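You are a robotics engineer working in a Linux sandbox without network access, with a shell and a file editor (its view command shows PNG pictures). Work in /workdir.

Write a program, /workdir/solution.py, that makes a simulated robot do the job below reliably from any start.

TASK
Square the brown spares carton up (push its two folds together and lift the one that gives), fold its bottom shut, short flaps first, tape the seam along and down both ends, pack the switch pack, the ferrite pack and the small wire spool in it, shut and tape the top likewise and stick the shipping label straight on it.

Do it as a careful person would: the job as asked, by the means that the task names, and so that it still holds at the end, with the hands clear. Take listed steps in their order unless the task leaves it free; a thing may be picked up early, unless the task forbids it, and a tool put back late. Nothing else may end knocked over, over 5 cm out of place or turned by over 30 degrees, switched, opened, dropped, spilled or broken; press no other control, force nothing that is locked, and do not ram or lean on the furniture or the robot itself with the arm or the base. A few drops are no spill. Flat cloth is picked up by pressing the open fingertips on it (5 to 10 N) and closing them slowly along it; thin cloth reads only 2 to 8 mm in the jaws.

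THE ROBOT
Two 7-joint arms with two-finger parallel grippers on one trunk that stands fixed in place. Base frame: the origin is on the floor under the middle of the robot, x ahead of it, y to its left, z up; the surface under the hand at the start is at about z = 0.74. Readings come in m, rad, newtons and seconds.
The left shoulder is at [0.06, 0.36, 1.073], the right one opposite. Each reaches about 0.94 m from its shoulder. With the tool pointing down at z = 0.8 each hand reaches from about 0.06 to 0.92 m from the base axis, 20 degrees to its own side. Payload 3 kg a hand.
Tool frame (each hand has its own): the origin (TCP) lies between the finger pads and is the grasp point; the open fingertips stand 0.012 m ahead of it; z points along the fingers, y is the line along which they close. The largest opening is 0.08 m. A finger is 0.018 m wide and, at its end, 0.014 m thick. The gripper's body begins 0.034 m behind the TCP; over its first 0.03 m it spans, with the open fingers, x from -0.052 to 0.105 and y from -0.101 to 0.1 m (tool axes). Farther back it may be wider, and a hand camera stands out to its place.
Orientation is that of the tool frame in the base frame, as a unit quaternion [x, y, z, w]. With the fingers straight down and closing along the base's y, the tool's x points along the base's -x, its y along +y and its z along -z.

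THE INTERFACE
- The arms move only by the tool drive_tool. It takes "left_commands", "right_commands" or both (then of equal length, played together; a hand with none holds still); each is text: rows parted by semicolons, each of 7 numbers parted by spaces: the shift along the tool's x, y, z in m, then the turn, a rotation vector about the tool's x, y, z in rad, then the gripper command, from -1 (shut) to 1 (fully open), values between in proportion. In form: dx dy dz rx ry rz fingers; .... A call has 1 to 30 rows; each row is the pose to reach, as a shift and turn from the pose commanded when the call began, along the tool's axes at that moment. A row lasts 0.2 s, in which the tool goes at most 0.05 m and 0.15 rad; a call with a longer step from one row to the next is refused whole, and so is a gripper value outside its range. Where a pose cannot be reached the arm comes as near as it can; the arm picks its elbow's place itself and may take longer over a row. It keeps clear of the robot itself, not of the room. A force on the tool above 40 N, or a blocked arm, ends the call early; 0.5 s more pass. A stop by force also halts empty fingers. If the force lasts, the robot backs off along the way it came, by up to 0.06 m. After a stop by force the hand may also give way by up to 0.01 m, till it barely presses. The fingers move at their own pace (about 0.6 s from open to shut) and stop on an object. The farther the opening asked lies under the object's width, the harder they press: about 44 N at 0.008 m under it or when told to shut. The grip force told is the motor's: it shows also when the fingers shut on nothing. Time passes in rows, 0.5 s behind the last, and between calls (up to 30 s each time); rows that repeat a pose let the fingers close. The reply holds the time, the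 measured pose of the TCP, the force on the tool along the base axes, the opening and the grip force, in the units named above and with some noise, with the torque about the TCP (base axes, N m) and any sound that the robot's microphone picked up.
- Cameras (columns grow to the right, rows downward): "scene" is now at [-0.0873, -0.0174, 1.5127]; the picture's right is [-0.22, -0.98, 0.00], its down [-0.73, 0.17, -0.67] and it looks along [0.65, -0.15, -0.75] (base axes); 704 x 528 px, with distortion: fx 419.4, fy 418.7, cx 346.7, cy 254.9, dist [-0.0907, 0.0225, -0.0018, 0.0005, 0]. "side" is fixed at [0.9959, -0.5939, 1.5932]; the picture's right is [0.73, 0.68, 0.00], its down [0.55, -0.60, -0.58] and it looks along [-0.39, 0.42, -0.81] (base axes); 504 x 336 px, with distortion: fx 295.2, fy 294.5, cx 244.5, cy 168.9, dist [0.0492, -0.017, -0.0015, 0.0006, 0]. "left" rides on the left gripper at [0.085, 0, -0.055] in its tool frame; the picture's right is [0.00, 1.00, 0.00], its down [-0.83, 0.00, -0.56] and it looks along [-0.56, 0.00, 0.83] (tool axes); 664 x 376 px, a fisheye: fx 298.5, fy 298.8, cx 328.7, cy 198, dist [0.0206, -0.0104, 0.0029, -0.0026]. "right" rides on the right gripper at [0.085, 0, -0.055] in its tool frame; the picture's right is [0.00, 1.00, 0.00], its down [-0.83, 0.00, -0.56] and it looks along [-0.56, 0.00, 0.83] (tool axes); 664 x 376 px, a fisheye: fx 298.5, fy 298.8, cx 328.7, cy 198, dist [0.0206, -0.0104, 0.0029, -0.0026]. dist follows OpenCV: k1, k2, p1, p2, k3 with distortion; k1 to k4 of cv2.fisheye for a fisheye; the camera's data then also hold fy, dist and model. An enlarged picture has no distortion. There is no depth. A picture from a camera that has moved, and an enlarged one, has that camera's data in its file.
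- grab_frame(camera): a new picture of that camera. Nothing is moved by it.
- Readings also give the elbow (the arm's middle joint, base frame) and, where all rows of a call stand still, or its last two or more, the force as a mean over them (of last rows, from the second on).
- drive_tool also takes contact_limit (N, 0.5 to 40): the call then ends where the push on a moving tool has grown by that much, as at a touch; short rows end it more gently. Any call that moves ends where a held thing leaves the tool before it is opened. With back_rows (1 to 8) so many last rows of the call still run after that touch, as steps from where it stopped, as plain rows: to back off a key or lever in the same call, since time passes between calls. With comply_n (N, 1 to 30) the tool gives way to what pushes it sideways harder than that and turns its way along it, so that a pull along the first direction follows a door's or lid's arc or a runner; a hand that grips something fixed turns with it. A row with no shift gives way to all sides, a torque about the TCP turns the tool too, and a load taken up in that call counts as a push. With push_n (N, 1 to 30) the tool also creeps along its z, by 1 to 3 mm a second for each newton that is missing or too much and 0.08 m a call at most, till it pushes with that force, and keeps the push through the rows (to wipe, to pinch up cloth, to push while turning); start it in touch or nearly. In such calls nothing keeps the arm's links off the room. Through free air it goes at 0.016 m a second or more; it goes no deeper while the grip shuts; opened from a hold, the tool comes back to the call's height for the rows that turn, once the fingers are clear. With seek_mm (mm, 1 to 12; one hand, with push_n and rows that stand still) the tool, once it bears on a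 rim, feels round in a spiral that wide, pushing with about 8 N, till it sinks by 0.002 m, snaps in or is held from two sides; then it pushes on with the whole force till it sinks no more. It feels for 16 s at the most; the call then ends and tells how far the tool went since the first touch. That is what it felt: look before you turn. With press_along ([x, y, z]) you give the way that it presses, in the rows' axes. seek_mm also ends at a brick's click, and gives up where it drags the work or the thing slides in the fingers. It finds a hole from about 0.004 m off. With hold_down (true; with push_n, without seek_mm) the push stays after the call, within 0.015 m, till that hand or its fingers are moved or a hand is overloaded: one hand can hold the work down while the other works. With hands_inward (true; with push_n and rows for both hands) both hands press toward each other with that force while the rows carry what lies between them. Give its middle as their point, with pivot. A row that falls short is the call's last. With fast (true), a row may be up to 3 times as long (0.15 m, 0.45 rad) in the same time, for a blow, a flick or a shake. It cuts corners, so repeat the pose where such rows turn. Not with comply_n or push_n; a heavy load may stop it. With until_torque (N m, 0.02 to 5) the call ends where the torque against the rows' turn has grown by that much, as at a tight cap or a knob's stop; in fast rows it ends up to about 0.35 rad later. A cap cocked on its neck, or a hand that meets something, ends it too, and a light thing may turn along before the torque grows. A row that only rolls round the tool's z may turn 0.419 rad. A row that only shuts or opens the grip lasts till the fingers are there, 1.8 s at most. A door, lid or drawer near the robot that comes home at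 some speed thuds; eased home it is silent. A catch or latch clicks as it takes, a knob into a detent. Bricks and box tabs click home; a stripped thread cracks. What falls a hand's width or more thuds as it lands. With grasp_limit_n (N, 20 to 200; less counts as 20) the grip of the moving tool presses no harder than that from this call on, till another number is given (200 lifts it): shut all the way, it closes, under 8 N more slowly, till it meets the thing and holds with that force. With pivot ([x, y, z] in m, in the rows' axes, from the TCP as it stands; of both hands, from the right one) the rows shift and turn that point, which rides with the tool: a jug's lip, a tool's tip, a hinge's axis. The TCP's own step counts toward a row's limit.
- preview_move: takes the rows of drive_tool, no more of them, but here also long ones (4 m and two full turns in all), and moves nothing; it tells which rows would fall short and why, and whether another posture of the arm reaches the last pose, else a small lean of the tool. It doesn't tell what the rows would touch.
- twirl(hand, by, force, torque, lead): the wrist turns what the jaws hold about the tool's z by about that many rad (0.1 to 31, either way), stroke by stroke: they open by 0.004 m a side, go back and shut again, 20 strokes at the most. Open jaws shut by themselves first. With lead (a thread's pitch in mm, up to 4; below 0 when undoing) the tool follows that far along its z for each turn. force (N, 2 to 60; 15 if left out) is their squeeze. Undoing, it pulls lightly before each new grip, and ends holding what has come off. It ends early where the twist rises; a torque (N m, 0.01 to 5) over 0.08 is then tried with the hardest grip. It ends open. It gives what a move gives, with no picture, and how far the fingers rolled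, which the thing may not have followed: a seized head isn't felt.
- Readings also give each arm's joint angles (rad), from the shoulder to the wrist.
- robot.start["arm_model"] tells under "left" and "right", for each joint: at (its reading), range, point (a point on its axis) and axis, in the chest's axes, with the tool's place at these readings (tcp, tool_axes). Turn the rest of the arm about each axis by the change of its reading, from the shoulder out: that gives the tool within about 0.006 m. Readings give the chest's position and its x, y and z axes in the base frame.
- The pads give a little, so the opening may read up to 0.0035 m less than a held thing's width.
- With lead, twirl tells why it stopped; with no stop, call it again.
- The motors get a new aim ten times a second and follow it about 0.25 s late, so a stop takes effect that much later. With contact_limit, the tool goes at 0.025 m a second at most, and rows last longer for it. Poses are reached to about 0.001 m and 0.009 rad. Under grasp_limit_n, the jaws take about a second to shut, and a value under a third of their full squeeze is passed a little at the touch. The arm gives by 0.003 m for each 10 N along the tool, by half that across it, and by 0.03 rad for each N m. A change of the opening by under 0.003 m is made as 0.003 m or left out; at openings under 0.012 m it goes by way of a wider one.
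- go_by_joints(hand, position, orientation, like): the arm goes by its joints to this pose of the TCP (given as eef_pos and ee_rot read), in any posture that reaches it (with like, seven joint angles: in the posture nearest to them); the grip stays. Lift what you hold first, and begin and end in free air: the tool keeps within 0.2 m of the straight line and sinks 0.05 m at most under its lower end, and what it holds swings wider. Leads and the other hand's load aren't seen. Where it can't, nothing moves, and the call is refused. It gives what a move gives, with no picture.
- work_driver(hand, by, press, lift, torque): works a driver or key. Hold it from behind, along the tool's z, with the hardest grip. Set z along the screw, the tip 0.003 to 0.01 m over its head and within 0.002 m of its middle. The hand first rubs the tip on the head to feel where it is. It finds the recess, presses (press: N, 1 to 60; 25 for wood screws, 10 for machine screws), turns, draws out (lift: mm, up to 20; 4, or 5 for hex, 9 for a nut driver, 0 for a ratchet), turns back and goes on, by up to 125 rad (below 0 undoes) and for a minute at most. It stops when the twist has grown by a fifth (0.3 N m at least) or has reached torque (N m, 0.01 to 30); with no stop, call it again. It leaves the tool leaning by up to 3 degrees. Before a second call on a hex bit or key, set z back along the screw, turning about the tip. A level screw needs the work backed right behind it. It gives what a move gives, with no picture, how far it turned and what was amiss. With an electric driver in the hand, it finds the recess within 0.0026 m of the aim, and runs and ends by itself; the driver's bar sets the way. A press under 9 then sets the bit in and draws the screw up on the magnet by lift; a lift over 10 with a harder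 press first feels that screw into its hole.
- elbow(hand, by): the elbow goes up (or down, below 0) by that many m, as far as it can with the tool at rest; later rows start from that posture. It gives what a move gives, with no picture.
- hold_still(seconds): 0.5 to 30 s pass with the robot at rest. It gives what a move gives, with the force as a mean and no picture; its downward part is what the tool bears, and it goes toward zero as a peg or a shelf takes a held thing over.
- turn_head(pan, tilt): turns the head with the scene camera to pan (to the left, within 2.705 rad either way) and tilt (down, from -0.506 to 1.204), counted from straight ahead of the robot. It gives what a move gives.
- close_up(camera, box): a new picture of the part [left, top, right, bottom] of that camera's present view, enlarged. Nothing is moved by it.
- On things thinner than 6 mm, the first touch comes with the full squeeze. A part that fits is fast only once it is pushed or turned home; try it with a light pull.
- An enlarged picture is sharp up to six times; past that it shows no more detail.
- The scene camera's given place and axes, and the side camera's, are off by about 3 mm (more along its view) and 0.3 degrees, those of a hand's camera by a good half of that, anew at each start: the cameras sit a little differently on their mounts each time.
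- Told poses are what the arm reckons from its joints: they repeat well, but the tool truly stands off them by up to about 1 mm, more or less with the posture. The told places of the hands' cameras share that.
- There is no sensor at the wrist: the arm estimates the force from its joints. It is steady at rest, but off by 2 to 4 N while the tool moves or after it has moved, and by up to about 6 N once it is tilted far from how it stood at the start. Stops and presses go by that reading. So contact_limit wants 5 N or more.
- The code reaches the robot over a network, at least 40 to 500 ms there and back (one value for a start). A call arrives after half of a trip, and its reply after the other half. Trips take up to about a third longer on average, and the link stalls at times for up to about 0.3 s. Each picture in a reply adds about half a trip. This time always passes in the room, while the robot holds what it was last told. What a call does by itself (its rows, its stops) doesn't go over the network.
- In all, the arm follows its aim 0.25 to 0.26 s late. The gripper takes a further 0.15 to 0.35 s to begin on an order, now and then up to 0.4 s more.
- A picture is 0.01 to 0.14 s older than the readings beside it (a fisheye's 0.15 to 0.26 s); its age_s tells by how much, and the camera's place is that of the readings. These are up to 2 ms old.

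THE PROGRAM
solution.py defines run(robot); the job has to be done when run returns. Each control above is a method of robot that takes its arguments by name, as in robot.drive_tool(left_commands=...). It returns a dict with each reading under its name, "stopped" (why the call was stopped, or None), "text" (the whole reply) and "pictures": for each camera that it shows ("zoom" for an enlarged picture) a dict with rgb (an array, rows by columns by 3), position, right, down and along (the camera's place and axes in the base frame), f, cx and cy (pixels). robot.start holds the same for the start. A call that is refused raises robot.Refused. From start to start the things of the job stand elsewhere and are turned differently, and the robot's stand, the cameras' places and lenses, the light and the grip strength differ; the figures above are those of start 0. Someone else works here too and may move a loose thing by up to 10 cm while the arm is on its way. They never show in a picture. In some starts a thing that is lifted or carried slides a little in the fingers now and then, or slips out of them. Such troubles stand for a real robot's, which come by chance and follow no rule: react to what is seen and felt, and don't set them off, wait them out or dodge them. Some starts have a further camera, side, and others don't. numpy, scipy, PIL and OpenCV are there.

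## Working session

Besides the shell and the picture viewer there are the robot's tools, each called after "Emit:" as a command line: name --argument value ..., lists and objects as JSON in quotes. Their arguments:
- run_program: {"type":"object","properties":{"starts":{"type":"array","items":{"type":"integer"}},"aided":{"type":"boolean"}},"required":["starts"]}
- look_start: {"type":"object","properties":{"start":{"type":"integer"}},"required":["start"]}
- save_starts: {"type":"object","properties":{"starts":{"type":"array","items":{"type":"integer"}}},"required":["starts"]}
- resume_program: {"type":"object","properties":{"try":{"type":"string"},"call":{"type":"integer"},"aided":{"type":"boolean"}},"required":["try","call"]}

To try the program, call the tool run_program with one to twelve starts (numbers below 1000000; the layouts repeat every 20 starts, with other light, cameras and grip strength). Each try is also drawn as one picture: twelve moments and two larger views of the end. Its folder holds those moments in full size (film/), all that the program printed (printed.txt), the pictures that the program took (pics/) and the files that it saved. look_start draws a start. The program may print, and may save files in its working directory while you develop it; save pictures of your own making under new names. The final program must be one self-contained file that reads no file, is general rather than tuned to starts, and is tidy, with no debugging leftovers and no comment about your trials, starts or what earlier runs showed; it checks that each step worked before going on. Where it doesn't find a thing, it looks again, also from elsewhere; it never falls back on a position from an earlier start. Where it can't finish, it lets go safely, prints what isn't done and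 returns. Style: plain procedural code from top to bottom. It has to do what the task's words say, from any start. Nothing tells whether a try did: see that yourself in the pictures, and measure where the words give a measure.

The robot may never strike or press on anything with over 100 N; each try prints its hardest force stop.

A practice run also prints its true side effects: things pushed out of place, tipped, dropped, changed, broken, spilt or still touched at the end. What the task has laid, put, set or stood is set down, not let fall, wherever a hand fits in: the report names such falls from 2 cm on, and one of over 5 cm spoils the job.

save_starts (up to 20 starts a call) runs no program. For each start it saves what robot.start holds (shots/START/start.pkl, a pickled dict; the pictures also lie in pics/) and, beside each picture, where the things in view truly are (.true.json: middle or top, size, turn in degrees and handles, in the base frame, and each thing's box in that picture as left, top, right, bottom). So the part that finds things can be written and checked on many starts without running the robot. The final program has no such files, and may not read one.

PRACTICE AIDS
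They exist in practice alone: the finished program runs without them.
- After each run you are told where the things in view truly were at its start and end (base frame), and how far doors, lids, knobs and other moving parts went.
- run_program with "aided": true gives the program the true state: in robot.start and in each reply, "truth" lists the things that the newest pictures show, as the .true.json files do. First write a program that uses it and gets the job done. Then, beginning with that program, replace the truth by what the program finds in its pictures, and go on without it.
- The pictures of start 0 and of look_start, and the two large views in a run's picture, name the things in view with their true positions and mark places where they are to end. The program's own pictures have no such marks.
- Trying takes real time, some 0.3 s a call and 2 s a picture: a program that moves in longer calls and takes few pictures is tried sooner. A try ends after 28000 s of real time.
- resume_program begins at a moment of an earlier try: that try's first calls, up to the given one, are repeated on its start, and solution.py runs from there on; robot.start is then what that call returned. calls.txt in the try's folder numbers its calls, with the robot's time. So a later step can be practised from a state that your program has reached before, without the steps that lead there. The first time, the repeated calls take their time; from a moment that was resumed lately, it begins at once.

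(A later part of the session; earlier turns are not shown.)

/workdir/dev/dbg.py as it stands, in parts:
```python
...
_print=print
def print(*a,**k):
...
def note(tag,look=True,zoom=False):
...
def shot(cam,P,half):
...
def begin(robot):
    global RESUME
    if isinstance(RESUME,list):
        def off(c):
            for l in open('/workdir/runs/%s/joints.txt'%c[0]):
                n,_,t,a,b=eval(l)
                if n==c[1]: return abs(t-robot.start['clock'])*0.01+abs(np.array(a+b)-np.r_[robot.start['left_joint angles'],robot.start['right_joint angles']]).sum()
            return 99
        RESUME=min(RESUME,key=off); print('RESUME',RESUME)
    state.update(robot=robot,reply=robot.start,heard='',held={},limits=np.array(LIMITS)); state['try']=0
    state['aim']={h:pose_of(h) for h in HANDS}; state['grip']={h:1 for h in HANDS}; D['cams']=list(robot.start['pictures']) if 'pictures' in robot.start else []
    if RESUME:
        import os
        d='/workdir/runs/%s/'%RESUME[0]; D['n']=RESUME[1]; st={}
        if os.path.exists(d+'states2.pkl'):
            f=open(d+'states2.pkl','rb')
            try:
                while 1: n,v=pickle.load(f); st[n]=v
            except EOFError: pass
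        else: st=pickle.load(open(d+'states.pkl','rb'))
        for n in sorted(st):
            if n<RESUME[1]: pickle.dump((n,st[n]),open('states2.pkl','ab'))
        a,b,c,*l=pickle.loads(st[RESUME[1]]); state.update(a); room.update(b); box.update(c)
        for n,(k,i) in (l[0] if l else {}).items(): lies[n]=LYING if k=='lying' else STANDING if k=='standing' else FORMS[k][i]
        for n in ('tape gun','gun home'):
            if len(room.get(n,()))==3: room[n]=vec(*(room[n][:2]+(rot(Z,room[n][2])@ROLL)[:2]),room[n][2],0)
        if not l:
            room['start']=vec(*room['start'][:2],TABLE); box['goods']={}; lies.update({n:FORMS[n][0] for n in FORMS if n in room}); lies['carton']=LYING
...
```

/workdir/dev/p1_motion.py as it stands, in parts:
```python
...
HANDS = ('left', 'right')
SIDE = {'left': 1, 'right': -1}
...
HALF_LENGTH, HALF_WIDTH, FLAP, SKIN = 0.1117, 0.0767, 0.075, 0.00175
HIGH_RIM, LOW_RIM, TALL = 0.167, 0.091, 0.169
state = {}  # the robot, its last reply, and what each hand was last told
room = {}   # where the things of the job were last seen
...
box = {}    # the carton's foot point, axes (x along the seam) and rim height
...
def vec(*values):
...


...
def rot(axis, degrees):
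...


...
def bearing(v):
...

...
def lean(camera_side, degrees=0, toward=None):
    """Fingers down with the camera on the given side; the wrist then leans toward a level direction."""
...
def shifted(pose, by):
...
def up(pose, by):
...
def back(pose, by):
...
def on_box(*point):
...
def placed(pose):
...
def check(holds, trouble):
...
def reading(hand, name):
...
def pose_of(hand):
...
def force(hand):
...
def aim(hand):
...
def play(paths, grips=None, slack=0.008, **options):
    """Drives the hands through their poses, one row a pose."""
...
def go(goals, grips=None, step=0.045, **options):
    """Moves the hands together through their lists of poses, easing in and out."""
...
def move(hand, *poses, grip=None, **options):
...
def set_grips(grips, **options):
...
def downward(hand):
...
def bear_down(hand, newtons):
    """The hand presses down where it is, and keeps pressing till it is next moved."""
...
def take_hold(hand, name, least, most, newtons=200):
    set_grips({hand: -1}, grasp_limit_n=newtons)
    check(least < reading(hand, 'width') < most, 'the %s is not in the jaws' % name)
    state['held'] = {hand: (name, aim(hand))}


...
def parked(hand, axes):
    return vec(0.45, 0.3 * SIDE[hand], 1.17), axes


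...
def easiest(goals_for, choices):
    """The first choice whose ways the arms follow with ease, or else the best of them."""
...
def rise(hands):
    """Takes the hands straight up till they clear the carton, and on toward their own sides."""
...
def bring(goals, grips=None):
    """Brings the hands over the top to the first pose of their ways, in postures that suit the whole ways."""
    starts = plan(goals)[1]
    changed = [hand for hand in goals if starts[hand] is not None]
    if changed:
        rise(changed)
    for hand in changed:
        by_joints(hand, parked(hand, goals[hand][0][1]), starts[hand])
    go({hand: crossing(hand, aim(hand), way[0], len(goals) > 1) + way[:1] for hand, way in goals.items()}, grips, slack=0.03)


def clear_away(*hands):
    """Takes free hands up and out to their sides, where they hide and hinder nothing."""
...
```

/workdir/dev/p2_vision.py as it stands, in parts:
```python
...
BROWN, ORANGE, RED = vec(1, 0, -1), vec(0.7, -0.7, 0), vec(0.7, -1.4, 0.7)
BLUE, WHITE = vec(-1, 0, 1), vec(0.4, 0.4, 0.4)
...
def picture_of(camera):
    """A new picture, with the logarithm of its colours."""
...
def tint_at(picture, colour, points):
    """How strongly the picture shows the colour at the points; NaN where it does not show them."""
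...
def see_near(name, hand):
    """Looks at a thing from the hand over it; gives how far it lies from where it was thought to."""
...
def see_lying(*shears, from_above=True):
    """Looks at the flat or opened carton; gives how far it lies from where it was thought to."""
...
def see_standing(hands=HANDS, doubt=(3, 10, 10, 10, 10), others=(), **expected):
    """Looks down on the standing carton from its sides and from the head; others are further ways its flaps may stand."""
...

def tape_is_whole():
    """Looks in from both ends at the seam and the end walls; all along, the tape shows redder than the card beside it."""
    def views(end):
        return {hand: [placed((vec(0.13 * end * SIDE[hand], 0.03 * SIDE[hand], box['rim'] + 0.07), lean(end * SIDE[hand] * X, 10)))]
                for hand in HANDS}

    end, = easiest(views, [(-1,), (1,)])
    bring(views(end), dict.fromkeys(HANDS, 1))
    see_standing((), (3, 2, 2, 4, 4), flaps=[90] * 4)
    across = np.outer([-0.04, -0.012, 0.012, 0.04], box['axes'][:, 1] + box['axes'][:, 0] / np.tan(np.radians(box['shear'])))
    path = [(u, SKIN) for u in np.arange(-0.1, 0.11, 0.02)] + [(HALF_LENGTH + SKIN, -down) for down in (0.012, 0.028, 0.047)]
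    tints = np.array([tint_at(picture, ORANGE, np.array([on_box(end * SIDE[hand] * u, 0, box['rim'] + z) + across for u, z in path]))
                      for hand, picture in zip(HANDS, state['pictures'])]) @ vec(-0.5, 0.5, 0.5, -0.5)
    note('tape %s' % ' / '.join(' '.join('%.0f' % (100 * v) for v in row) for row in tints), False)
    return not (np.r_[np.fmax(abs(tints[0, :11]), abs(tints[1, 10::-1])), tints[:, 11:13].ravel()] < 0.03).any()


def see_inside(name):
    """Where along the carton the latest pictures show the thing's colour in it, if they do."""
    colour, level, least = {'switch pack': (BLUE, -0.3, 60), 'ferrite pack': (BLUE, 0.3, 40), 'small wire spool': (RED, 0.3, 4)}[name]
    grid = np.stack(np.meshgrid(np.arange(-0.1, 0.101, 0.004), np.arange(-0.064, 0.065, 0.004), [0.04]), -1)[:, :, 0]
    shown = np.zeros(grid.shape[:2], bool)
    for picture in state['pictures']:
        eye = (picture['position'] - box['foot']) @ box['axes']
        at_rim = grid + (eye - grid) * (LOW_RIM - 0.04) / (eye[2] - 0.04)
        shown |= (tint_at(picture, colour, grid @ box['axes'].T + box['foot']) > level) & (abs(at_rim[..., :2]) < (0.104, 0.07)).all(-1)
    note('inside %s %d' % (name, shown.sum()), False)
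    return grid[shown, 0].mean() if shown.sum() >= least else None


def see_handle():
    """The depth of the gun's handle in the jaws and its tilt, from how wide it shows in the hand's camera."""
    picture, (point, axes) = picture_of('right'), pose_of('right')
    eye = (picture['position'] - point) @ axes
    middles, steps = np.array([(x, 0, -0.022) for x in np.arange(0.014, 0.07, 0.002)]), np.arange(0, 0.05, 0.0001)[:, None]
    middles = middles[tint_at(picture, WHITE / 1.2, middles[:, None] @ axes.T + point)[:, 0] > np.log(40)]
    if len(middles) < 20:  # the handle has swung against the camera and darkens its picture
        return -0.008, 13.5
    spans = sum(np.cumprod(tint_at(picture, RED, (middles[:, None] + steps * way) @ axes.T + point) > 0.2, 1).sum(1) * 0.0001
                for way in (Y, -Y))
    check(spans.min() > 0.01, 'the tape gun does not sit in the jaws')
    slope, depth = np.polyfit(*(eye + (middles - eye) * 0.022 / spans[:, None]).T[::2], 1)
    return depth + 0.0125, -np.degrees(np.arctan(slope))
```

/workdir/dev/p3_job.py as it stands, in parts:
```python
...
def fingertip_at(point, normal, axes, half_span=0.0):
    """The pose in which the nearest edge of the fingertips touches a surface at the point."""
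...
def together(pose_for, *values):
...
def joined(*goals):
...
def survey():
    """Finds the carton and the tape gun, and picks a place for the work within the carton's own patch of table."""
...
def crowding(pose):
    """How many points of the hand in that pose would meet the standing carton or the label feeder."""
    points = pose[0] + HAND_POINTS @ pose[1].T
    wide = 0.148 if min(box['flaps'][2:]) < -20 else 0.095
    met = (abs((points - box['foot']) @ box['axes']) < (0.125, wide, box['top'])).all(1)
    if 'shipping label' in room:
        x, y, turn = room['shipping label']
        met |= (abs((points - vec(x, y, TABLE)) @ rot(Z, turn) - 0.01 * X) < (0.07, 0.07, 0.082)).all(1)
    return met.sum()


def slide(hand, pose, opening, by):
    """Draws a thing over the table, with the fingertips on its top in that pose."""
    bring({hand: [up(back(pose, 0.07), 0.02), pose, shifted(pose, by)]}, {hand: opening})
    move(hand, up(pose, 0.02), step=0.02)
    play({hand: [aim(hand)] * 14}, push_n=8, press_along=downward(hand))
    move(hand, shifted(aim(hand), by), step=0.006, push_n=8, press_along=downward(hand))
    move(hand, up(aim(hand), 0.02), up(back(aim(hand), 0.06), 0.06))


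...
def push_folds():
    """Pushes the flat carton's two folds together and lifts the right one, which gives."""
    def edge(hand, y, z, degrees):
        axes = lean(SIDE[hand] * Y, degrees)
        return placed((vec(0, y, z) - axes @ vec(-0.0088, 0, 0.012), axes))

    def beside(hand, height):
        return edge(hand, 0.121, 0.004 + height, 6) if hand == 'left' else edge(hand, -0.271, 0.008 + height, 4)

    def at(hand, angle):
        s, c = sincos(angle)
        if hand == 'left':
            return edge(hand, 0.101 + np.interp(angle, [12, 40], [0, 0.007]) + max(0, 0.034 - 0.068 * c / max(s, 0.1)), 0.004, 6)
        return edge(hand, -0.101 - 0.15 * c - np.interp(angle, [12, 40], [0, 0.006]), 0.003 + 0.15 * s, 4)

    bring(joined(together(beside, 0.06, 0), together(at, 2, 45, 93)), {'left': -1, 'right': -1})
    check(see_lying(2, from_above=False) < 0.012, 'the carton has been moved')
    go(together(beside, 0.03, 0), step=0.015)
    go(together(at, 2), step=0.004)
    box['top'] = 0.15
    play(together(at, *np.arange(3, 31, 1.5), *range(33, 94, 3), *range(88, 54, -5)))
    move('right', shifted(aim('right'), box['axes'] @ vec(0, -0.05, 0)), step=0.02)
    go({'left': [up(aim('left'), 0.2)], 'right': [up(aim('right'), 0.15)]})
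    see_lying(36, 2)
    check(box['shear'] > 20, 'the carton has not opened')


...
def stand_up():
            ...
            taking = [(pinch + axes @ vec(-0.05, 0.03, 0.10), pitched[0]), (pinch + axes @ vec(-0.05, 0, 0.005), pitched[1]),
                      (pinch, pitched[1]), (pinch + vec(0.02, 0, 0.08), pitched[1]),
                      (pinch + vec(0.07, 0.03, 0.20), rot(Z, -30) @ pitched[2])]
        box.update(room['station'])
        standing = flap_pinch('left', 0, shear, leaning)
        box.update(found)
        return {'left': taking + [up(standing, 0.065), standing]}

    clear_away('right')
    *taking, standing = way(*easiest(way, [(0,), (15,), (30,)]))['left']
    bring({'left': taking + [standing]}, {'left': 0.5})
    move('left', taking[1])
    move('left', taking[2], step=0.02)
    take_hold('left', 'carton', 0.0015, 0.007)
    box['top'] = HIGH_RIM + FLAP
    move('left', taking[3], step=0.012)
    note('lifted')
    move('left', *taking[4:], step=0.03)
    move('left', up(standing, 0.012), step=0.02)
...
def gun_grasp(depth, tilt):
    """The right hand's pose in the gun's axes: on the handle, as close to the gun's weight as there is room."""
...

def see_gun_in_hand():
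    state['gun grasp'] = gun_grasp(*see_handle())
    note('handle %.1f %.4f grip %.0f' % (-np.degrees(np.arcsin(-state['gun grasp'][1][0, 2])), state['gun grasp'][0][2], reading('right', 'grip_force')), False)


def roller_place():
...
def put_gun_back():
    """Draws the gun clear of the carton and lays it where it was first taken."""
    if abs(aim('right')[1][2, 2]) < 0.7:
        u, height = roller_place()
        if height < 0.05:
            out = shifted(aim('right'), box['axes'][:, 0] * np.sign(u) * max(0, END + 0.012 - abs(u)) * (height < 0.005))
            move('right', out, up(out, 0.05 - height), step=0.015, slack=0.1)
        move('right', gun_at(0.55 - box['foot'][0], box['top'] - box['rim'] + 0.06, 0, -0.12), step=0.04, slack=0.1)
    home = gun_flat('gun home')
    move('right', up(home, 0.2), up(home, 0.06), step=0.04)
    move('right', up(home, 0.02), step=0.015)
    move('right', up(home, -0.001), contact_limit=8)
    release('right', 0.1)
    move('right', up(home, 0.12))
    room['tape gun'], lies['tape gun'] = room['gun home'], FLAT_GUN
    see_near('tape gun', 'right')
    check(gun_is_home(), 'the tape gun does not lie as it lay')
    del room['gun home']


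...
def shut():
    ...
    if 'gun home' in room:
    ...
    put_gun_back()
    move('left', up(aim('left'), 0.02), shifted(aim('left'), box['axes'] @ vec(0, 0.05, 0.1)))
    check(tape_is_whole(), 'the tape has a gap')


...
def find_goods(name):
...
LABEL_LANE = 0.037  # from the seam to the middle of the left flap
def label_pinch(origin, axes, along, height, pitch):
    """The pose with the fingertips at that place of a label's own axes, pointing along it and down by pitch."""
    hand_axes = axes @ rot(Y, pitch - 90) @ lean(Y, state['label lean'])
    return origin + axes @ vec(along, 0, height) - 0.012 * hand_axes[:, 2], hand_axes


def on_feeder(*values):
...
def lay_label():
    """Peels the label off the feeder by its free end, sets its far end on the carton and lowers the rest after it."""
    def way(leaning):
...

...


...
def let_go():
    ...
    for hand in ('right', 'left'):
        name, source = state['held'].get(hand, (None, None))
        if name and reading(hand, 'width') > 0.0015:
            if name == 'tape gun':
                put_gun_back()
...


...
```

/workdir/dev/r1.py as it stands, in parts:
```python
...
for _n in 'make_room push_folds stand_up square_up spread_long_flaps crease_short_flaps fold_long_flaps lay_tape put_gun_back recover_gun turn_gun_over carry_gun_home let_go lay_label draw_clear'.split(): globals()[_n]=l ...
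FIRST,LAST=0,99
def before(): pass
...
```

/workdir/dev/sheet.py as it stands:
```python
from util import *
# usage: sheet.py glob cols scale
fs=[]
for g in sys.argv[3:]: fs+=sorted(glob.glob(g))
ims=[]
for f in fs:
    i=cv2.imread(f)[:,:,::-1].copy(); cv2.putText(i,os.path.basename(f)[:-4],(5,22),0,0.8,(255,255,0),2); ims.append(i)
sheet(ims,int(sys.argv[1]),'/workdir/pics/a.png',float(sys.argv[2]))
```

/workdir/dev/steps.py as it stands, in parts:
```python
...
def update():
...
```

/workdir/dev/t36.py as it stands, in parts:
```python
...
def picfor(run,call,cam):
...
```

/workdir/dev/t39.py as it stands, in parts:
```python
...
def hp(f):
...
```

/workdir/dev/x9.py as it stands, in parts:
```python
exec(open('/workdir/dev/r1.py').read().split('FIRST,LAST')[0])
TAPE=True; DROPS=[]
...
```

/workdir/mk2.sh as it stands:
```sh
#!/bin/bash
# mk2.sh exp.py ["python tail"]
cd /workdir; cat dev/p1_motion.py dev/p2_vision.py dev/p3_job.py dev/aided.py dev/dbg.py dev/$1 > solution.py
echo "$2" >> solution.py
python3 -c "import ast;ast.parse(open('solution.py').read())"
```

View /workdir/pics/a.png

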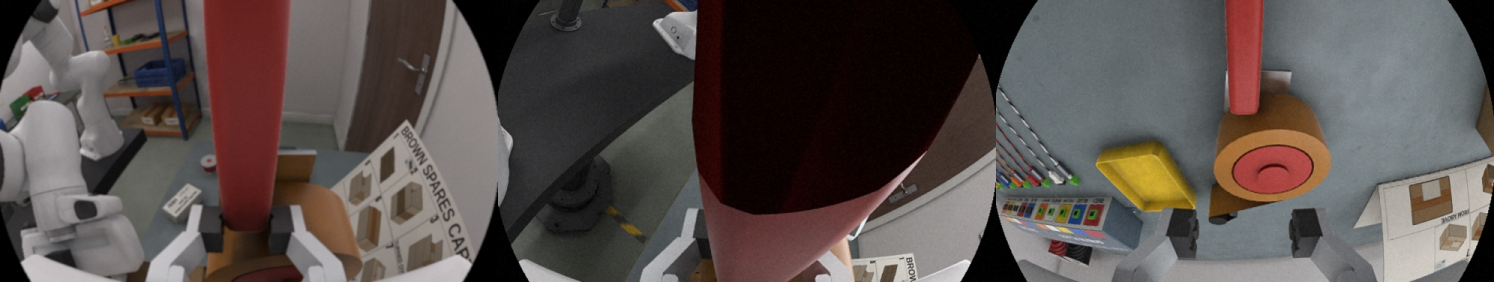

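```bash
cd /workdir; python3 - <<'E'
def sub(p,*pairs):
    s=open(p).read()
    for a,b in pairs:
        assert s.count(a)==1,(s.count(a),a); s=s.replace(a,b)
    open(p,'w').write(s)
open('dev/ed.py','w').write('''def sub(p,*pairs):
    p='/workdir/dev/'+{1:'p1_motion.py',2:'p2_vision.py',3:'p3_job.py'}.get(p,p); s=open(p).read()
    for a,b in pairs:
        assert s.count(a)==1,(s.count(a),a); s=s.replace(a,b)
    open(p,'w').write(s)
def swap(p,start,end,new):
    p='/workdir/dev/'+{1:'p1_motion.py',2:'p2_vision.py',3:'p3_job.py'}.get(p,p); s=open(p).read()
    a=s.index(start); b=s.index(end,a) if end else len(s); open(p,'w').write(s[:a]+new+s[b:])
''')
import sys; sys.path.insert(0,'dev')
from ed import *
sub(1,("""    if changed:
        rise(changed)
""","""    if changed:
        rise(goals)
"""),("return vec(0.45, 0.3 * SIDE[hand], 1.17), axes","return vec(0.45, 0.36 * SIDE[hand] - 0.06, 1.17), axes"),
("state['held'] = {hand: (name, aim(hand))}","state['held'] = {hand: (name, aim(hand), reading(hand, 'width'))}"))
swap(2,"def tape_is_whole","def see_inside",'''def tape_is_whole():
    """Looks in from both ends at the seam and the end walls; all along, the tape shows redder than the card beside it."""
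    path = [(u, SKIN) for u in np.arange(-0.1, 0.11, 0.02)] + [(HALF_LENGTH + SKIN, -down) for down in (0.012, 0.028, 0.047)]
    tints = []
    rise(['left'])
    for end in (-1, 1):
        bring({'right': [placed((vec(0.13 * end, -0.03, box['rim'] + 0.07), lean(end * X, 10)))]}, {'right': 1})
        see_standing((), (3, 2, 2, 4, 4), flaps=[90] * 4)
        across = np.outer([-0.04, -0.012, 0.012, 0.04], box['axes'][:, 1] + box['axes'][:, 0] / np.tan(np.radians(box['shear'])))
        points = np.array([on_box(end * u, 0, box['rim'] + z) + across for u, z in path])
        tints.append(tint_at(state['pictures'][1], ORANGE, points) @ vec(-0.5, 0.5, 0.5, -0.5))
    near, far = tints
    note('tape %s' % ' / '.join(' '.join('%.0f' % (100 * v) for v in row) for row in tints), False)
    return not (np.r_[np.fmax(abs(near[:11]), abs(far[10::-1])), near[11:13], far[11:13]] < 0.03).any()


''')
swap(2,"def see_handle",None,'''def see_handle():
    """The depth of the gun's handle in the jaws and its tilt, from how wide it shows in the hand's camera."""
    picture, (point, axes) = picture_of('right'), pose_of('right')
    eye = (picture['position'] - point) @ axes
    middles, steps = np.array([(x, 0, -0.022) for x in np.arange(0.014, 0.07, 0.002)]), np.arange(0, 0.05, 0.0001)[:, None]
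    lit = tint_at(picture, WHITE / 1.2, middles[:, None] @ axes.T + point)[:, 0] > np.log(28)
    if lit.sum() < 20:  # the handle has swung against the camera and darkens its picture
        return -0.008, 13.5
    spans = sum(np.cumprod(tint_at(picture, RED, (middles[:, None] + steps * way) @ axes.T + point) > 0.2, 1).sum(1) * 0.0001
                for way in (Y, -Y))
    shown = lit & (np.minimum(spans, np.r_[spans[:2], spans[:-2]]) > 0.008)
    check(shown.sum() > 7, 'the tape gun does not show in the jaws')
    slope, depth = np.polyfit(*(eye + (middles[shown] - eye) * 0.022 / spans[shown, None]).T[::2], 1)
    return depth + 0.0125, -np.degrees(np.arctan(slope))
''')
sub(3,("""    move(hand, up(pose, 0.02), step=0.02)
    play({hand: [aim(hand)] * 14}, push_n=8, press_along=downward(hand))
""","""    move(hand, up(pose, 0.014), step=0.02)
    move(hand, up(pose, -0.012), step=0.0015, contact_limit=5)
"""),
("return placed((vec(0, y, z) - axes @ vec(-0.0088, 0, 0.012), axes))","return placed((vec(along, y, z) - axes @ vec(-0.0088, 0, 0.012), axes))"),
("""    bring(joined(together(beside, 0.06, 0), together(at, 2, 45, 93)), {'left': -1, 'right': -1})
    check(see_lying(2, from_above=False) < 0.012, 'the carton has been moved')
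    go(together(beside, 0.03, 0), step=0.015)
""","""    along = 0
    bring(joined(together(beside, 0.06, 0), together(at, 2, 45, 93)), {'left': -1, 'right': -1})
    check(see_lying(2, from_above=False) < 0.012, 'the carton has been moved')
    for along in (0, 0.03, -0.03):
        go(together(beside, 0.06), step=0.02)
        if not go(together(beside, 0), step=0.0025, contact_limit=10)['stopped']:
            break
        go({hand: [up(aim(hand), 0.02)] for hand in HANDS})
    else:
        raise RuntimeError('the fingers have no room beside the folds')
"""),
("""    state['gun grasp'] = gun_grasp(*see_handle())
""","""    depth, tilt = see_handle()
    state['gun grasp'] = gun_grasp(depth, tilt)
"""),
("""reading('right', 'grip_force')), False)
""","""reading('right', 'grip_force')), False)
    return depth
"""),
("""    see_gun_in_hand()
    bear_down('left', 19)
""","""    check(see_gun_in_hand() < 0.008, 'the tape gun has slid in the jaws')
    bear_down('left', 19)
"""),
("""    move('right', up(home, 0.2), up(home, 0.06), step=0.04)
    move('right', up(home, 0.02), step=0.015)
""","""    move('right', up(home, 0.2), up(home, 0.12), step=0.04)
    move('right', up(home, 0.02), step=0.012)
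"""),
("""        name, source = state['held'].get(hand, (None, None))
        if name and reading(hand, 'width') > 0.0015:
""","""        name, source, width = state['held'].get(hand, (None, None, 0))
        if name and reading(hand, 'width') > 0.75 * width:
"""),
("""    move('left', up(aim('left'), 0.02), shifted(aim('left'), box['axes'] @ vec(0, 0.05, 0.1)))
    check(tape""","""    move('left', up(aim('left'), 0.02))
    check(tape"""))
sub('dbg.py',("state.update(a); room.update(b); box.update(c)","state.update(a); room.update(b); box.update(c); state['held']={h:(v+(0.022,))[:3] for h,v in state['held'].items()}"))
E
cd dev; cat vutil.py | head -12; cat > t40.py <<'E'
from t39 import *
G=see_handle.__globals__
for r,c,t,d in L:
    p,pose=hp(picfor(r,c,0)); G['picture_of']=lambda c:p; G['pose_of']=lambda h:pose
    try: v='%.4f %.1f'%see_handle()
    except RuntimeError as e: v=str(e)
    if t in('x','13.5') or abs(float(v.split()[1])-float(t))>0.6: print(r,c,t,d,'->',v)
E
python3 t40.py
cat > x10.py <<'E'
exec(open('/workdir/dev/r1.py').read().split('FIRST,LAST')[0])
def look(tag):
    r=shot('side',on_box(0,LABEL_LANE,box['rim']+0.03),42); t=[t for t in r.get('truth',[]) if t['name']=='shipping label']
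    print(tag,D['n'],force('left'),t and (((vec(*t[0]['centre'])-box['foot'])@box['axes']),t[0]['yaw'],t[0]['tilt']))
def run(robot):
    begin(robot)
    try: trial()
    except Exception as e:
        import traceback; print(traceback.format_exc()[-900:]); _print('CRASH',repr(e)[:200])
E
cd ..; ./mk2.sh x10.py "RESUME=('081_start73',368)
def trial():
    look('a'); move('left', on_carton(0.002, 0.08, 60), step=0.015); look('b')
    for p in [(0.002, 0.072, 60), (-0.012, 0.055, 60), (-0.024, 0.036, 58), (-0.028, 0.024, 55)]:
        move('left', on_carton(*p), step=0.005); look(p)
    set_grips({'left': -0.5}); look('open')
    for p in [(-0.042, 0.027, 55), (-0.056, 0.03, 55), (-0.076, 0.08, 55)]:
        move('left', on_carton(*p), step=0.005); look(p)
"
```

```text
import sys,json,time,pickle,glob,numpy as np,cv2
from util import loadpic,starttruth,sheet,proj
exec(open('/workdir/dev/p1_motion.py').read()+open('/workdir/dev/p2_vision.py').read())
np.set_printoptions(precision=4,suppress=True,linewidth=170)
def lp(f):
    p=loadpic(f); p['name']=f[:-4].split('_')[-1]; p['log']=np.log(cv2.GaussianBlur(p['rgb'].astype(np.float32),(0,0),0.7)+8); return p
def draw(p,form,values,crop=True,size=300):
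    im=p['rgb'].copy(); _,P,n=outline(form,form['shape'](values),p['position']); m=proj(p,P); k=1
    if crop:
        H,W=im.shape[:2]; lo=np.clip(m.min(0)-15,0,[W-20,H-20]).astype(int); hi=np.clip(m.max(0)+15,lo+20,[W,H]).astype(int); k=size/(hi-lo).max(); im=cv2.resize(im[lo[1]:hi[1],lo[0]:hi[0]],None,fx=k,fy=k,interpolation=cv2.INTER_CUBIC); m=(m-lo+0.5)*k-0.5
    for u,v in m: cv2.circle(im,(int(round(u)),int(round(v))),1,(0,255,0),-1)
    return im
081_start64 184 4.4 -0.0061 -> -0.0048 5.3
081_start64 382 4.6 -0.0053 -> -0.0036 5.6
081_start75 122 13.5 -0.0078 -> 0.0218 3.6
081_start75 153 x x -> 0.0226 2.9
081_start75 357 5.1 -0.0037 -> -0.0029 5.7
081_start77 120 x x -> 0.0189 2.2
081_start77 399 x x -> 0.0122 -11.9
```

Emit:
resume_program --try "081_start73" --call 368 --aided true

```text
start 73: the program ran to its end; ended at 678 s after 29 calls; force stops 5, the hardest at 57 N; side effects: spares label is still touched; spares carton back bottom is still touched; picture: runs/082_start73/film.png
truly, at the start (base frame, m): brown spares carton middle [0.628, -0.036, 0.742], turned -95.0 degrees; switch pack middle [0.533, 0.183, 0.757], turned -74.0 degrees; brown spares carton inside top [0.589, -0.033, 0.818], turned -95.0 degrees; ferrite pack middle [0.643, 0.172, 0.756], turned 21.0 degrees; small wire spool middle [0.529, 0.293, 0.756], turned 83.0 degrees; shipping label middle [0.741, 0.252, 0.815], turned -84.0 degrees; brown spares carton back wall middle [0.615, -0.185, 0.751], turned to 178.0 degrees (shut 90.0, open 0.0); brown spares carton back bottom flap middle [0.532, -0.178, 0.751], turned to 0.0 degrees (shut 90.0, open 0.0); brown spares carton back top flap middle [0.699, -0.193, 0.751], turned to 0.0 degrees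 (shut 90.0, open 0.0); brown spares carton left wall middle [0.632, -0.001, 0.748], turned to 2.0 degrees (shut 90.0, open 0.0); brown spares carton front bottom flap middle [0.545, -0.029, 0.742], turned to 0.0 degrees (shut 90.0, open 0.0); brown spares carton front top flap middle [0.712, -0.044, 0.742], turned to 0.0 degrees (shut 90.0, open 0.0); brown spares carton left bottom flap middle [0.552, 0.006, 0.748], turned to 0.0 degrees (shut 90.0, open 0.0); brown spares carton left top flap middle [0.711, -0.008, 0.748], turned to 0.0 degrees (shut 90.0, open 0.0); label feeder middle [0.774, 0.255, 0.777], turned -84.0 degrees; red tape gun middle [0.633, -0.455, 0.769], turned -6.0 degrees
truly, at the end (base frame, m): brown spares carton middle [0.359, -0.174, 0.783], turned 86.0 degrees; switch pack middle [0.661, -0.093, 0.757], turned 8.0 degrees; brown spares carton inside top [0.279, -0.169, 0.752], turned 86.0 degrees; ferrite pack middle [0.567, -0.102, 0.756], turned 8.0 degrees; small wire spool middle [0.612, -0.173, 0.767], turned -175.0 degrees; shipping label middle [0.504, -0.063, 0.864], turned -84.0 degrees; brown spares carton front top flap middle [0.431, -0.18, 0.75], turned to -36.2 degrees (shut 90.0, open 0.0); brown spares carton front bottom flap middle [0.317, -0.167, 0.851], turned to -37.5 degrees (shut 90.0, open 0.0); brown spares carton right wall middle [0.317, -0.054, 0.72], turned to 84.4 degrees (shut 90.0, open 0.0); brown spares carton right top flap middle [0.377, -0.061, 0.668], turned to 0.4 degrees (shut 90.0, open 0.0); brown spares carton right bottom flap middle [0.269, -0.083, 0.758], turned to 64.2 degrees (shut 90.0, open 0.0); brown spares carton left bottom flap middle [0.249, -0.25, 0.779], turned to 33.5 degrees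 (shut 90.0, open 0.0); brown spares carton left wall middle [0.301, -0.277, 0.731], turned to 84.4 degrees (shut 90.0, open 0.0); brown spares carton left top flap middle [0.361, -0.285, 0.678], turned to -1.1 degrees (shut 90.0, open 0.0); brown spares carton back wall middle [0.259, -0.158, 0.667], turned to 95.6 degrees (shut 90.0, open 0.0); brown spares carton back top flap middle [0.322, -0.165, 0.613], turned to 0.9 degrees (shut 90.0, open 0.0)
truly, parts that move: brown spares carton back wall turns from 90 (shut) to 0 (open) degrees: 178 at the start, 45 to 178 on the way, 95.6 at the end; brown spares carton back bottom flap turns from 90 (shut) to 0 (open) degrees: 0 at the start, -102.9 to 14.7 on the way, -6.7 at the end; brown spares carton back top flap turns from 90 (shut) to 0 (open) degrees: 0 at the start, -1.6 to 4.9 on the way, 0.9 at the end; brown spares carton left wall turns from 90 (shut) to 0 (open) degrees: 2 at the start, 2 to 135 on the way, 84.4 at the end; brown spares carton front bottom flap turns from 90 (shut) to 0 (open) degrees: 0 at the start, -103.4 to 0.2 on the way, -37.5 at the end; brown spares carton front top flap turns from 90 (shut) to 0 (open) degrees: 0 at the start, -73.9 to 12.6 on the way, -36.2 at the end; brown spares carton left bottom flap turns from 90 (shut) to 0 (open) degrees: 0 at the start, 0 to 89.3 on the way, 33.5 at the end; brown spares carton left top flap turns from 90 (shut) to 0 (open) degrees: 0 at the start, -4.4 to 0 on the way, -1.1 at the end
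```

```bash
cd /workdir; python3 - <<'E'
import sys; sys.path.insert(0,'dev')
from ed import *
sub(2,("np.arange(0.014, 0.07, 0.002)]), np.arange(0, 0.05","np.arange(0.01, 0.07, 0.002)]), np.arange(0, 0.05"),
("    if lit.sum() < 20:","    if lit.sum() < 22:"),
("""    shown = lit & (np.minimum(spans, np.r_[spans[:2], spans[:-2]]) > 0.008)
    check(shown.sum() > 7,""","""    shown = np.flatnonzero(lit * np.cumprod(spans[::-1] > 0.008)[::-1])[2:]
    check(len(shown) > 7,"""))
E
cd dev; python3 t40.py; cat > x11.py <<'E'
exec(open('/workdir/dev/r1.py').read().split('FIRST,LAST')[0])
O=vec(0,-0.075,0.0122)
def on_carton(*values): return label_pinch(on_box(*O), box['axes'], *values)
def look(tag):
    r=shot('side' if 'side' in D['cams'] else 'scene',on_box(*(O+0.03*Z)),36); t=[t for t in r.get('truth',[]) if t['name']=='shipping label']
    print(tag,D['n'],force('left'),reading('left','width'),t and (((vec(*t[0]['centre'])-on_box(*O))@box['axes']),t[0]['yaw'],t[0]['tilt']))
def fetch():
    survey(); clear_away(*HANDS); see_lying(2); clear_away(*HANDS); find_goods('switch pack')
    def way(leaning):
        state['label lean'] = leaning
        return {'left': [on_feeder(-0.06, 0.12, 50), on_feeder(-0.06, 0.009, 38), on_feeder(-0.033, 0.009, 38),
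                         on_feeder(-0.024, 0.04, 45), on_feeder(-0.024, 0.14, 55), on_carton(0.002, 0.16, 60),
                         on_carton(-0.028, 0.024, 55), on_carton(-0.076, 0.08, 55)]}
    leaning, = easiest(way, [(0,), (-20,), (20,)])
    bring(way(leaning), {'left': 0})
    see_near('shipping label', 'left')
    poses = way(leaning)['left']
    move('left', up(poses[1], 0.04), poses[1], step=0.03)
    move('left', poses[2], step=0.01)
    set_grips({'left': -1}, grasp_limit_n=20)
    move('left', poses[3], up(poses[3], 0.03), step=0.008)
    move('left', *poses[4:6], step=0.03)
def run(robot):
    begin(robot)
    try: fetch(); trial()
    except Exception as e:
        import traceback; print(traceback.format_exc()[-900:]); _print('CRASH',repr(e)[:200])
E
cd ..; ./mk2.sh x11.py "
def trial():
    move('left', on_carton(0.002, 0.08, 60), step=0.015); look('b')
    for p in [(-0.012, 0.055, 60), (-0.024, 0.036, 58), (-0.028, 0.024, 55)]:
        move('left', on_carton(*p), step=0.005); look(p)
    set_grips({'left': -0.5}); look('open')
    for p in [(-0.042, 0.027, 55), (-0.056, 0.03, 55), (-0.076, 0.08, 55)]:
        move('left', on_carton(*p), step=0.005); look(p)
"
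```

```text
081_start64 184 4.4 -0.0061 -> -0.0048 5.4
081_start64 382 4.6 -0.0053 -> -0.0036 5.5
081_start75 122 13.5 -0.0078 -> 0.0220 4.1
081_start75 153 x x -> 0.0225 2.5
081_start75 357 5.1 -0.0037 -> -0.0029 5.7
081_start77 120 x x -> 0.0188 1.8
081_start77 399 x x -> 0.0241 4.6
```

Emit:
run_program --starts '[73]' --aided true

```text
start 73: the program ran to its end; ended at 65 s after 51 calls; force stops 0; side effects: none; picture: runs/083_start73/film.png
truly, at the start (base frame, m): brown spares carton middle [0.628, -0.036, 0.742], turned -95.0 degrees; switch pack middle [0.533, 0.183, 0.757], turned -74.0 degrees; brown spares carton inside top [0.589, -0.033, 0.818], turned -95.0 degrees; ferrite pack middle [0.643, 0.172, 0.756], turned 21.0 degrees; small wire spool middle [0.529, 0.293, 0.756], turned 83.0 degrees; shipping label middle [0.741, 0.252, 0.815], turned -84.0 degrees; brown spares carton back wall middle [0.615, -0.185, 0.751], turned to 178.0 degrees (shut 90.0, open 0.0); brown spares carton back bottom flap middle [0.532, -0.178, 0.751], turned to 0.0 degrees (shut 90.0, open 0.0); brown spares carton back top flap middle [0.699, -0.193, 0.751], turned to 0.0 degrees (shut 90.0, open 0.0); brown spares carton left wall middle [0.632, -0.001, 0.748], turned to 2.0 degrees (shut 90.0, open 0.0); brown spares carton front bottom flap middle [0.545, -0.029, 0.742], turned to 0.0 degrees (shut 90.0, open 0.0); brown spares carton front top flap middle [0.712, -0.044, 0.742], turned to 0.0 degrees (shut 90.0, open 0.0); brown spares carton left bottom flap middle [0.552, 0.006, 0.748], turned to 0.0 degrees (shut 90.0, open 0.0); brown spares carton left top flap middle [0.711, -0.008, 0.748], turned to 0.0 degrees (shut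 90.0, open 0.0); label feeder middle [0.774, 0.255, 0.777], turned -84.0 degrees; red tape gun middle [0.633, -0.455, 0.769], turned -6.0 degrees
truly, at the end (base frame, m): brown spares carton middle [0.512, -0.03, 0.75], turned -81.0 degrees; switch pack middle [0.533, 0.183, 0.757], turned -74.0 degrees; brown spares carton inside top [0.469, -0.038, 0.824], turned -81.0 degrees; ferrite pack middle [0.643, 0.172, 0.756], turned 21.0 degrees; small wire spool middle [0.529, 0.293, 0.756], turned 83.0 degrees; shipping label middle [0.56, -0.101, 0.801], turned -82.0 degrees; brown spares carton back wall middle [0.534, -0.179, 0.761], turned to 175.9 degrees (shut 90.0, open 0.0); brown spares carton back top flap middle [0.617, -0.166, 0.765], turned to 0.0 degrees (shut 90.0, open 0.0); brown spares carton front top flap middle [0.595, -0.018, 0.754], turned to 0.0 degrees (shut 90.0, open 0.0); brown spares carton left wall middle [0.507, 0.004, 0.76], turned to 4.1 degrees (shut 90.0, open 0.0); brown spares carton right wall middle [0.54, -0.213, 0.751], turned to 4.1 degrees (shut 90.0, open 0.0); brown spares carton left top flap middle [0.586, 0.016, 0.764], turned to 0.0 degrees (shut 90.0, open 0.0); brown spares carton back bottom flap middle [0.451, -0.191, 0.756], turned to 0.0 degrees (shut 90.0, open 0.0); brown spares carton front bottom flap middle [0.43, -0.043, 0.745], turned to 0.0 degrees (shut 90.0, open 0.0); brown spares carton left bottom flap middle [0.428, -0.007, 0.755], turned to 0.0 degrees (shut 90.0, open 0.0); brown spares carton right bottom flap middle [0.461, -0.225, 0.746], turned to -0.0 degrees (shut 90.0, open 0.0)
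truly, parts that move: brown spares carton back wall turns from 90 (shut) to 0 (open) degrees: 178 at the start, 175.9 to 178 on the way, 175.9 at the end; brown spares carton back bottom flap turns from 90 (shut) to 0 (open) degrees: 0 at the start, 0 to 0 on the way, 0 at the end; brown spares carton back top flap turns from 90 (shut) to 0 (open) degrees: 0 at the start, 0 to 0 on the way, 0 at the end; brown spares carton left wall turns from 90 (shut) to 0 (open) degrees: 2 at the start, 2 to 4.1 on the way, 4.1 at the end; brown spares carton front bottom flap turns from 90 (shut) to 0 (open) degrees: 0 at the start, 0 to 0 on the way, 0 at the end; brown spares carton front top flap turns from 90 (shut) to 0 (open) degrees: 0 at the start, 0 to 0 on the way, 0 at the end; brown spares carton left bottom flap turns from 90 (shut) to 0 (open) degrees: 0 at the start, 0 to 0 on the way, 0 at the end; brown spares carton left top flap turns from 90 (shut) to 0 (open) degrees: 0 at the start, 0 to 0 on the way, 0 at the end
```

```bash
cd /workdir; tail -12 runs/083_start73/log.txt | cut -c1-170; cd dev; python3 sheet.py 4 0.7 '/workdir/runs/083_start73/pics/*zoom.png'
```

```text
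  see#17 shipping label/0 s q0.78 (0.740 0.252) 4 ERR -0.8 0.4 -2.0 [s0:0.07]
  see#18 switch pack/0 s q0.92 (0.532 0.182) 105 ERR -0.7 -0.5 -1.4 [s0:0.28 s1:0.26]
  plan? fetch 0.13 
  see#22 shipping label/0 l q0.95 (0.742 0.254) 5 ERR 0.7 1.5 -0.6 
b 30 [ 2.4 -1.1 -0.3] 0.0003 (array([ 0.0208, -0.0011,  0.0438]), -95.0, 61)
(-0.012, 0.055, 60) 33 [ 2.  -1.2  0.6] 0.0003 (array([ 0.0208, -0.0011,  0.0318]), -95.0, 37)
(-0.024, 0.036, 58) 36 [ 3.6 -1.   0.4] 0.0003 (array([ 0.0118, -0.0019,  0.0218]), -95.0, 22)
(-0.028, 0.024, 55) 39 [ 3.3 -0.4  0.2] 0.0003 (array([ 0.0098, -0.0011,  0.0158]), -95.0, 2)
open 42 [ 3.5 -0.3  0.2] 0.0203 (array([ 0.0058, -0.0015,  0.0128]), -95.0, 7)
(-0.042, 0.027, 55) 45 [ 2.9 -0.2 -0.3] 0.0203 (array([-0.0074, -0.0006,  0.0148]), -94.0, 19)
(-0.056, 0.03, 55) 48 [1.4 0.3 0.5] 0.0203 (array([-0.0215,  0.0001,  0.0158]), -93.0, 25)
(-0.076, 0.08, 55) 51 [ 1.9 -1.1 -0.4] 0.0203 (array([-0.0639,  0.0032,  0.0488]), -82.0, 86)
```

View /workdir/pics/a.png

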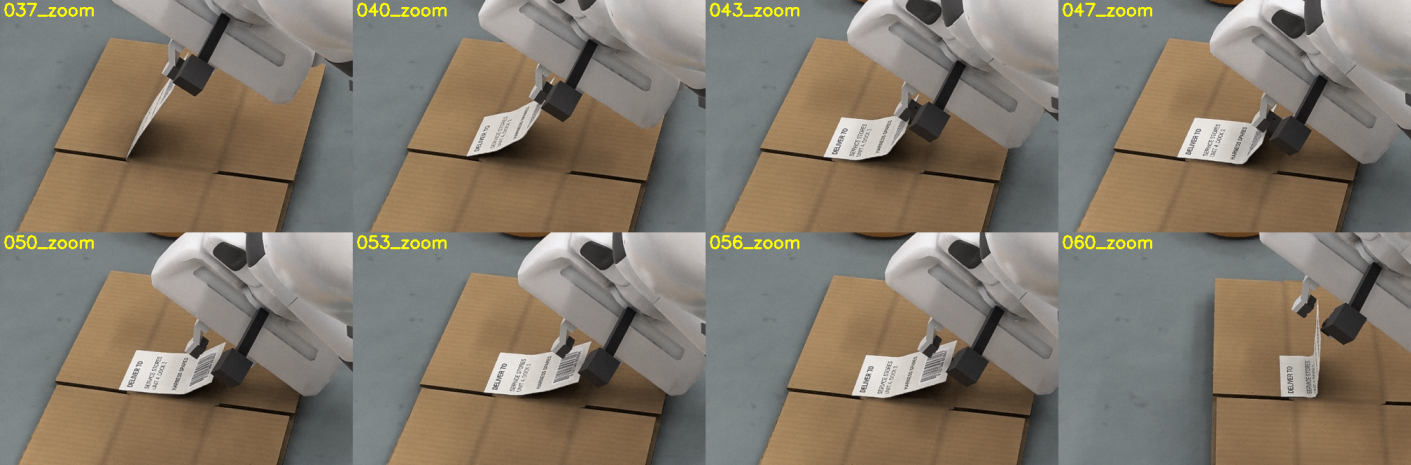

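```bash
cd /workdir; python3 - <<'E'
import sys; sys.path.insert(0,'dev')
from ed import *
sub(3,('''sets its far end on the carton and lowers the rest after it."""''','''lays it on from its far end, and holds it down to free the fingers."""'''),
("""    clear_away('right')
    leaning, = easiest(way, [(0,), (-20,), (20,)])
""","""    holding = placed(fingertip_at(vec(0.032, LABEL_LANE - 0.016, LOW_RIM + SKIN), Z, rot(Z, 30) @ lean(-Y, 45)))
    rise(['left'])
    bring({'right': [back(holding, 0.16), holding]}, {'right': -1})
    leaning, = easiest(way, [(0,), (-20,), (20,)])
"""),
("""    set_grips({'left': -0.5})
    move('left', on_carton(-0.056, 0.03, 55), step=0.005)
    move('left', poses[7], step=0.02)
""","""    move('right', up(holding, 0.012), step=0.02)
    move('right', up(holding, 0.001), step=0.004)
    bear_down('right', 7)
    note('label held', zoom=True)
    set_grips({'left': -0.5})
    move('left', on_carton(-0.066, 0.03, 55), step=0.005)
    note('label freed', zoom=True)
    move('left', poses[7], step=0.02)
    move('right', up(holding, 0.012), back(holding, 0.1), step=0.02)
"""))
E
cat > dev/x12.py <<'E'
exec(open('/workdir/dev/r1.py').read().split('FIRST,LAST')[0])
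def shot(cam,P,half,_s=shot): return _s(cam,on_box(0,LABEL_LANE,LOW_RIM+0.03),40)
def run(robot):
    global LOW_RIM
    begin(robot)
    try:
        survey(); clear_away(*HANDS); see_lying(2); clear_away(*HANDS); find_goods('switch pack')
        box['foot']=on_box(0,-0.075-LABEL_LANE,0); LOW_RIM=0.0105
        lay_label(); note('done',zoom=True); t=D['T'].get('shipping label'); _print(t and (((vec(*t['centre'])-on_box(0,LABEL_LANE,LOW_RIM))@box['axes']),t['yaw']-bearing(box['axes'][:,0]),t['tilt']))
        rise(HANDS)
    except Exception as e:
        import traceback; print(traceback.format_exc()[-900:]); _print('CRASH',repr(e)[:200])
E
./mk2.sh x12.py; cd dev; cat dry2.py
```

```text
# kinematic dry run of the whole job over the saved layouts
import sys,pickle,numpy as np,json,glob,time,inspect
from util import starttruth
def load(files=('p1_motion.py','p2_vision.py','p3_job.py','aided.py','dbg.py','r1.py')):
    ns={}; exec('\n'.join(open('/workdir/dev/'+f).read() for f in files),ns); ns['D']['dry']=1; return ns
SKIP=('drive_tool','call','play','go','move','<lambda>','set_grips','bear_down','rise','bring','easiest','come_to','release','take_hold','g')
def caller():
    f=sys._getframe(2); n=[]
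    while f: n.append(f.f_code.co_name); f=f.f_back
    return [x for x in n if x not in SKIP][0][:9]+('/b' if 'bring' in n else '')
class Fake:
    Refused=KeyboardInterrupt
    def __init__(s,ns,i):
        s.ns=ns; s.start=pickle.load(open(f'/workdir/shots/{i}/start.pkl','rb')); s.t=0; s.log=[]; s.jumps=0
        s.q={h:np.array(s.start[h+'_joint angles'])[None] for h in ns['HANDS']}; s.cmd={h:s.pose(h) for h in s.q}
    def pose(s,h): T=s.ns['link_frames'](h,s.q[h])[0,7]; return T[:3,3],T[:3,:3]
    def reply(s):
        r={'text':'','stopped':None,'clock':s.t}
        for h in s.q:
            p,R=s.cmd[h]; r.update({h+'_eef_pos':list(p),h+'_ee_rot':list(s.ns['Rotation'].from_matrix(R).as_quat()),h+'_ft_force':[0,0,0],h+'_width':0.003,h+'_grip_force':0,h+'_joint angles':list(s.q[h][0])})
        return r
    def drive_tool(s,**k):
        ns=s.ns; rows={h:np.array([[float(v) for v in r.split()] for r in k[h+'_commands'].split(';')]) for h in s.q if h+'_commands' in k}; c0=dict(s.cmd); lim=ns['state']['limits']; who=caller()
        for r in rows.values():
            d=np.diff(np.r_[np.zeros((1,7)),r],axis=0); assert np.linalg.norm(d[:,:3],axis=1).max()<0.05,who
        for i in range(len(r)):
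            for h,r in rows.items():
                p,R=c0[h]; prev=s.cmd[h][1]; s.cmd[h]=(p+R@r[i,:3],R@ns['Rotation'].from_rotvec(r[i,3:6]).as_matrix())
                assert np.linalg.norm(ns['turn_between'](prev,s.cmd[h][1]))<0.15,who
                q0=s.q[h]; s.q[h],e=ns['reach'](h,s.q[h],s.cmd[h],4); m=np.minimum(s.q[h]-lim[:,0],lim[:,1]-s.q[h])[0]; m[3]=min(m[3],s.q[h][0,3]-0.6)
                a,b=[ns['arm_balls'](x,s.q[x])[0] for x in s.q]; B=ns['BALLS'][:,4]; gap=(np.linalg.norm(a[:,None]-b,axis=-1)-B-B[:,None]).min()
                L=abs(ns['BALLS'][:,0]-3.5)<2; rg=(ns['room_gap']((a if h=='left' else b)[L])-B[L]).min()
                s.log.append((who,h,m.min(),m.argmin()+1,e[0],gap,rg,abs(s.q[h]-q0).max()))
        s.t+=0.2*len(r)+0.9; return s.reply()
    def go_by_joints(s,hand,position,orientation,like):
        s.cmd[hand]=(np.array(position),s.ns['Rotation'].from_quat(orientation).as_matrix()); s.q[hand]=s.ns['reach'](hand,np.array(like)[None],s.cmd[hand],8)[0]; s.t+=4; s.jumps+=1; return s.reply()
    def hold_still(s,**k): return s.reply()
    turn_head=hold_still
def one(i,verbose=False,last=99,extra=None):
    ns=load(); f=Fake(ns,i); T=starttruth(i); vec=ns['vec']; box,room=ns['box'],ns['room']
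    if not verbose: ns['print']=lambda *a:0
    ns['note']=lambda *a,**k:0; ns['begin'](f); c=T['brown spares carton']
    T.setdefault('red tape gun',{'centre':[c['centre'][0]+0.03,c['centre'][1]-0.39,0.769],'yaw':0})
    def find(name,choices,*a):
        t=T['brown spares carton'] if name=='carton' else T.get(name) or T['red '+name]
        room[name]=vec(*t['centre'][:2],t['yaw']+90,2) if name=='carton' else vec(t['centre'][0]+0.037,t['centre'][1]+0.009,t['yaw'],0) if 'gun' in name else vec(*t['centre'][:2],t['yaw']+90*('label' in name)); ns['lies'][name]=choices[0][0]
    def look_for(choices,*a):
        form,g=choices[0]; g=np.array(g,float)
        return g,1,form
    def roll(end,tilt,st):
        for x in st: ns['move']('right',ns['gun_at'](end*(ns['END']-0.004),x[-1],tilt),step=0.007); f.t+=3
        return x[-1],-0.004
    sl=ns['slide']
    def slide(hand,pose,opening,by):
        sl(hand,pose,opening,by)
        if pose[0][2]<0.77: box['foot']=box['foot']+by
    def check(ok,t):
        if not ok and 'jaws' not in t: print('CHECK',t)
    tw=ns['tape_is_whole']
    ns.update(find=find,look_for=look_for,see_handle=lambda:(-0.008,float(__import__('os').environ.get('TILT',5))),roll_on_wall=roll,slide=slide,check=check,see_inside=lambda n:0,tint_at=lambda p,c,P:np.zeros(P.shape[:-1])+[0,1,1,0])
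    ns['state']['pictures']=[0,0]
    for what,step,*a in ns['STEPS'][:last]: step(*a)
    ns['let_go']()
    if extra: extra(ns,f)
    bad={}
    for who,h,m,j,e,gap,rg,dq in f.log:
        for on,key,v,fn in ((m<0.1,h[0]+str(j),m,min),(e>0.002,'miss'+h[0],e,max),(gap<0.025,'gap',gap,min),(rg<0.005,'room'+h[0],rg,min),(dq>0.55,'dq'+h[0],dq,max)):
            if on: k=who+':'+key; bad[k]=fn(bad.get(k,v),v)
    print(i,c['centre'][:2],'t=%.0f'%f.t,' '.join('%s=%.1f%s'%(w[:9],c,'*'*n) for w,c,n in ns['D']['costs'] if c>0.7 and w!='g'),'jumps',f.jumps,'\n    ',' '.join('%s=%.3f'%kv for kv in bad.items()),flush=True)
if __name__=='__main__':
    for i in sys.argv[1:]: one(int(i),len(sys.argv)==2)
```

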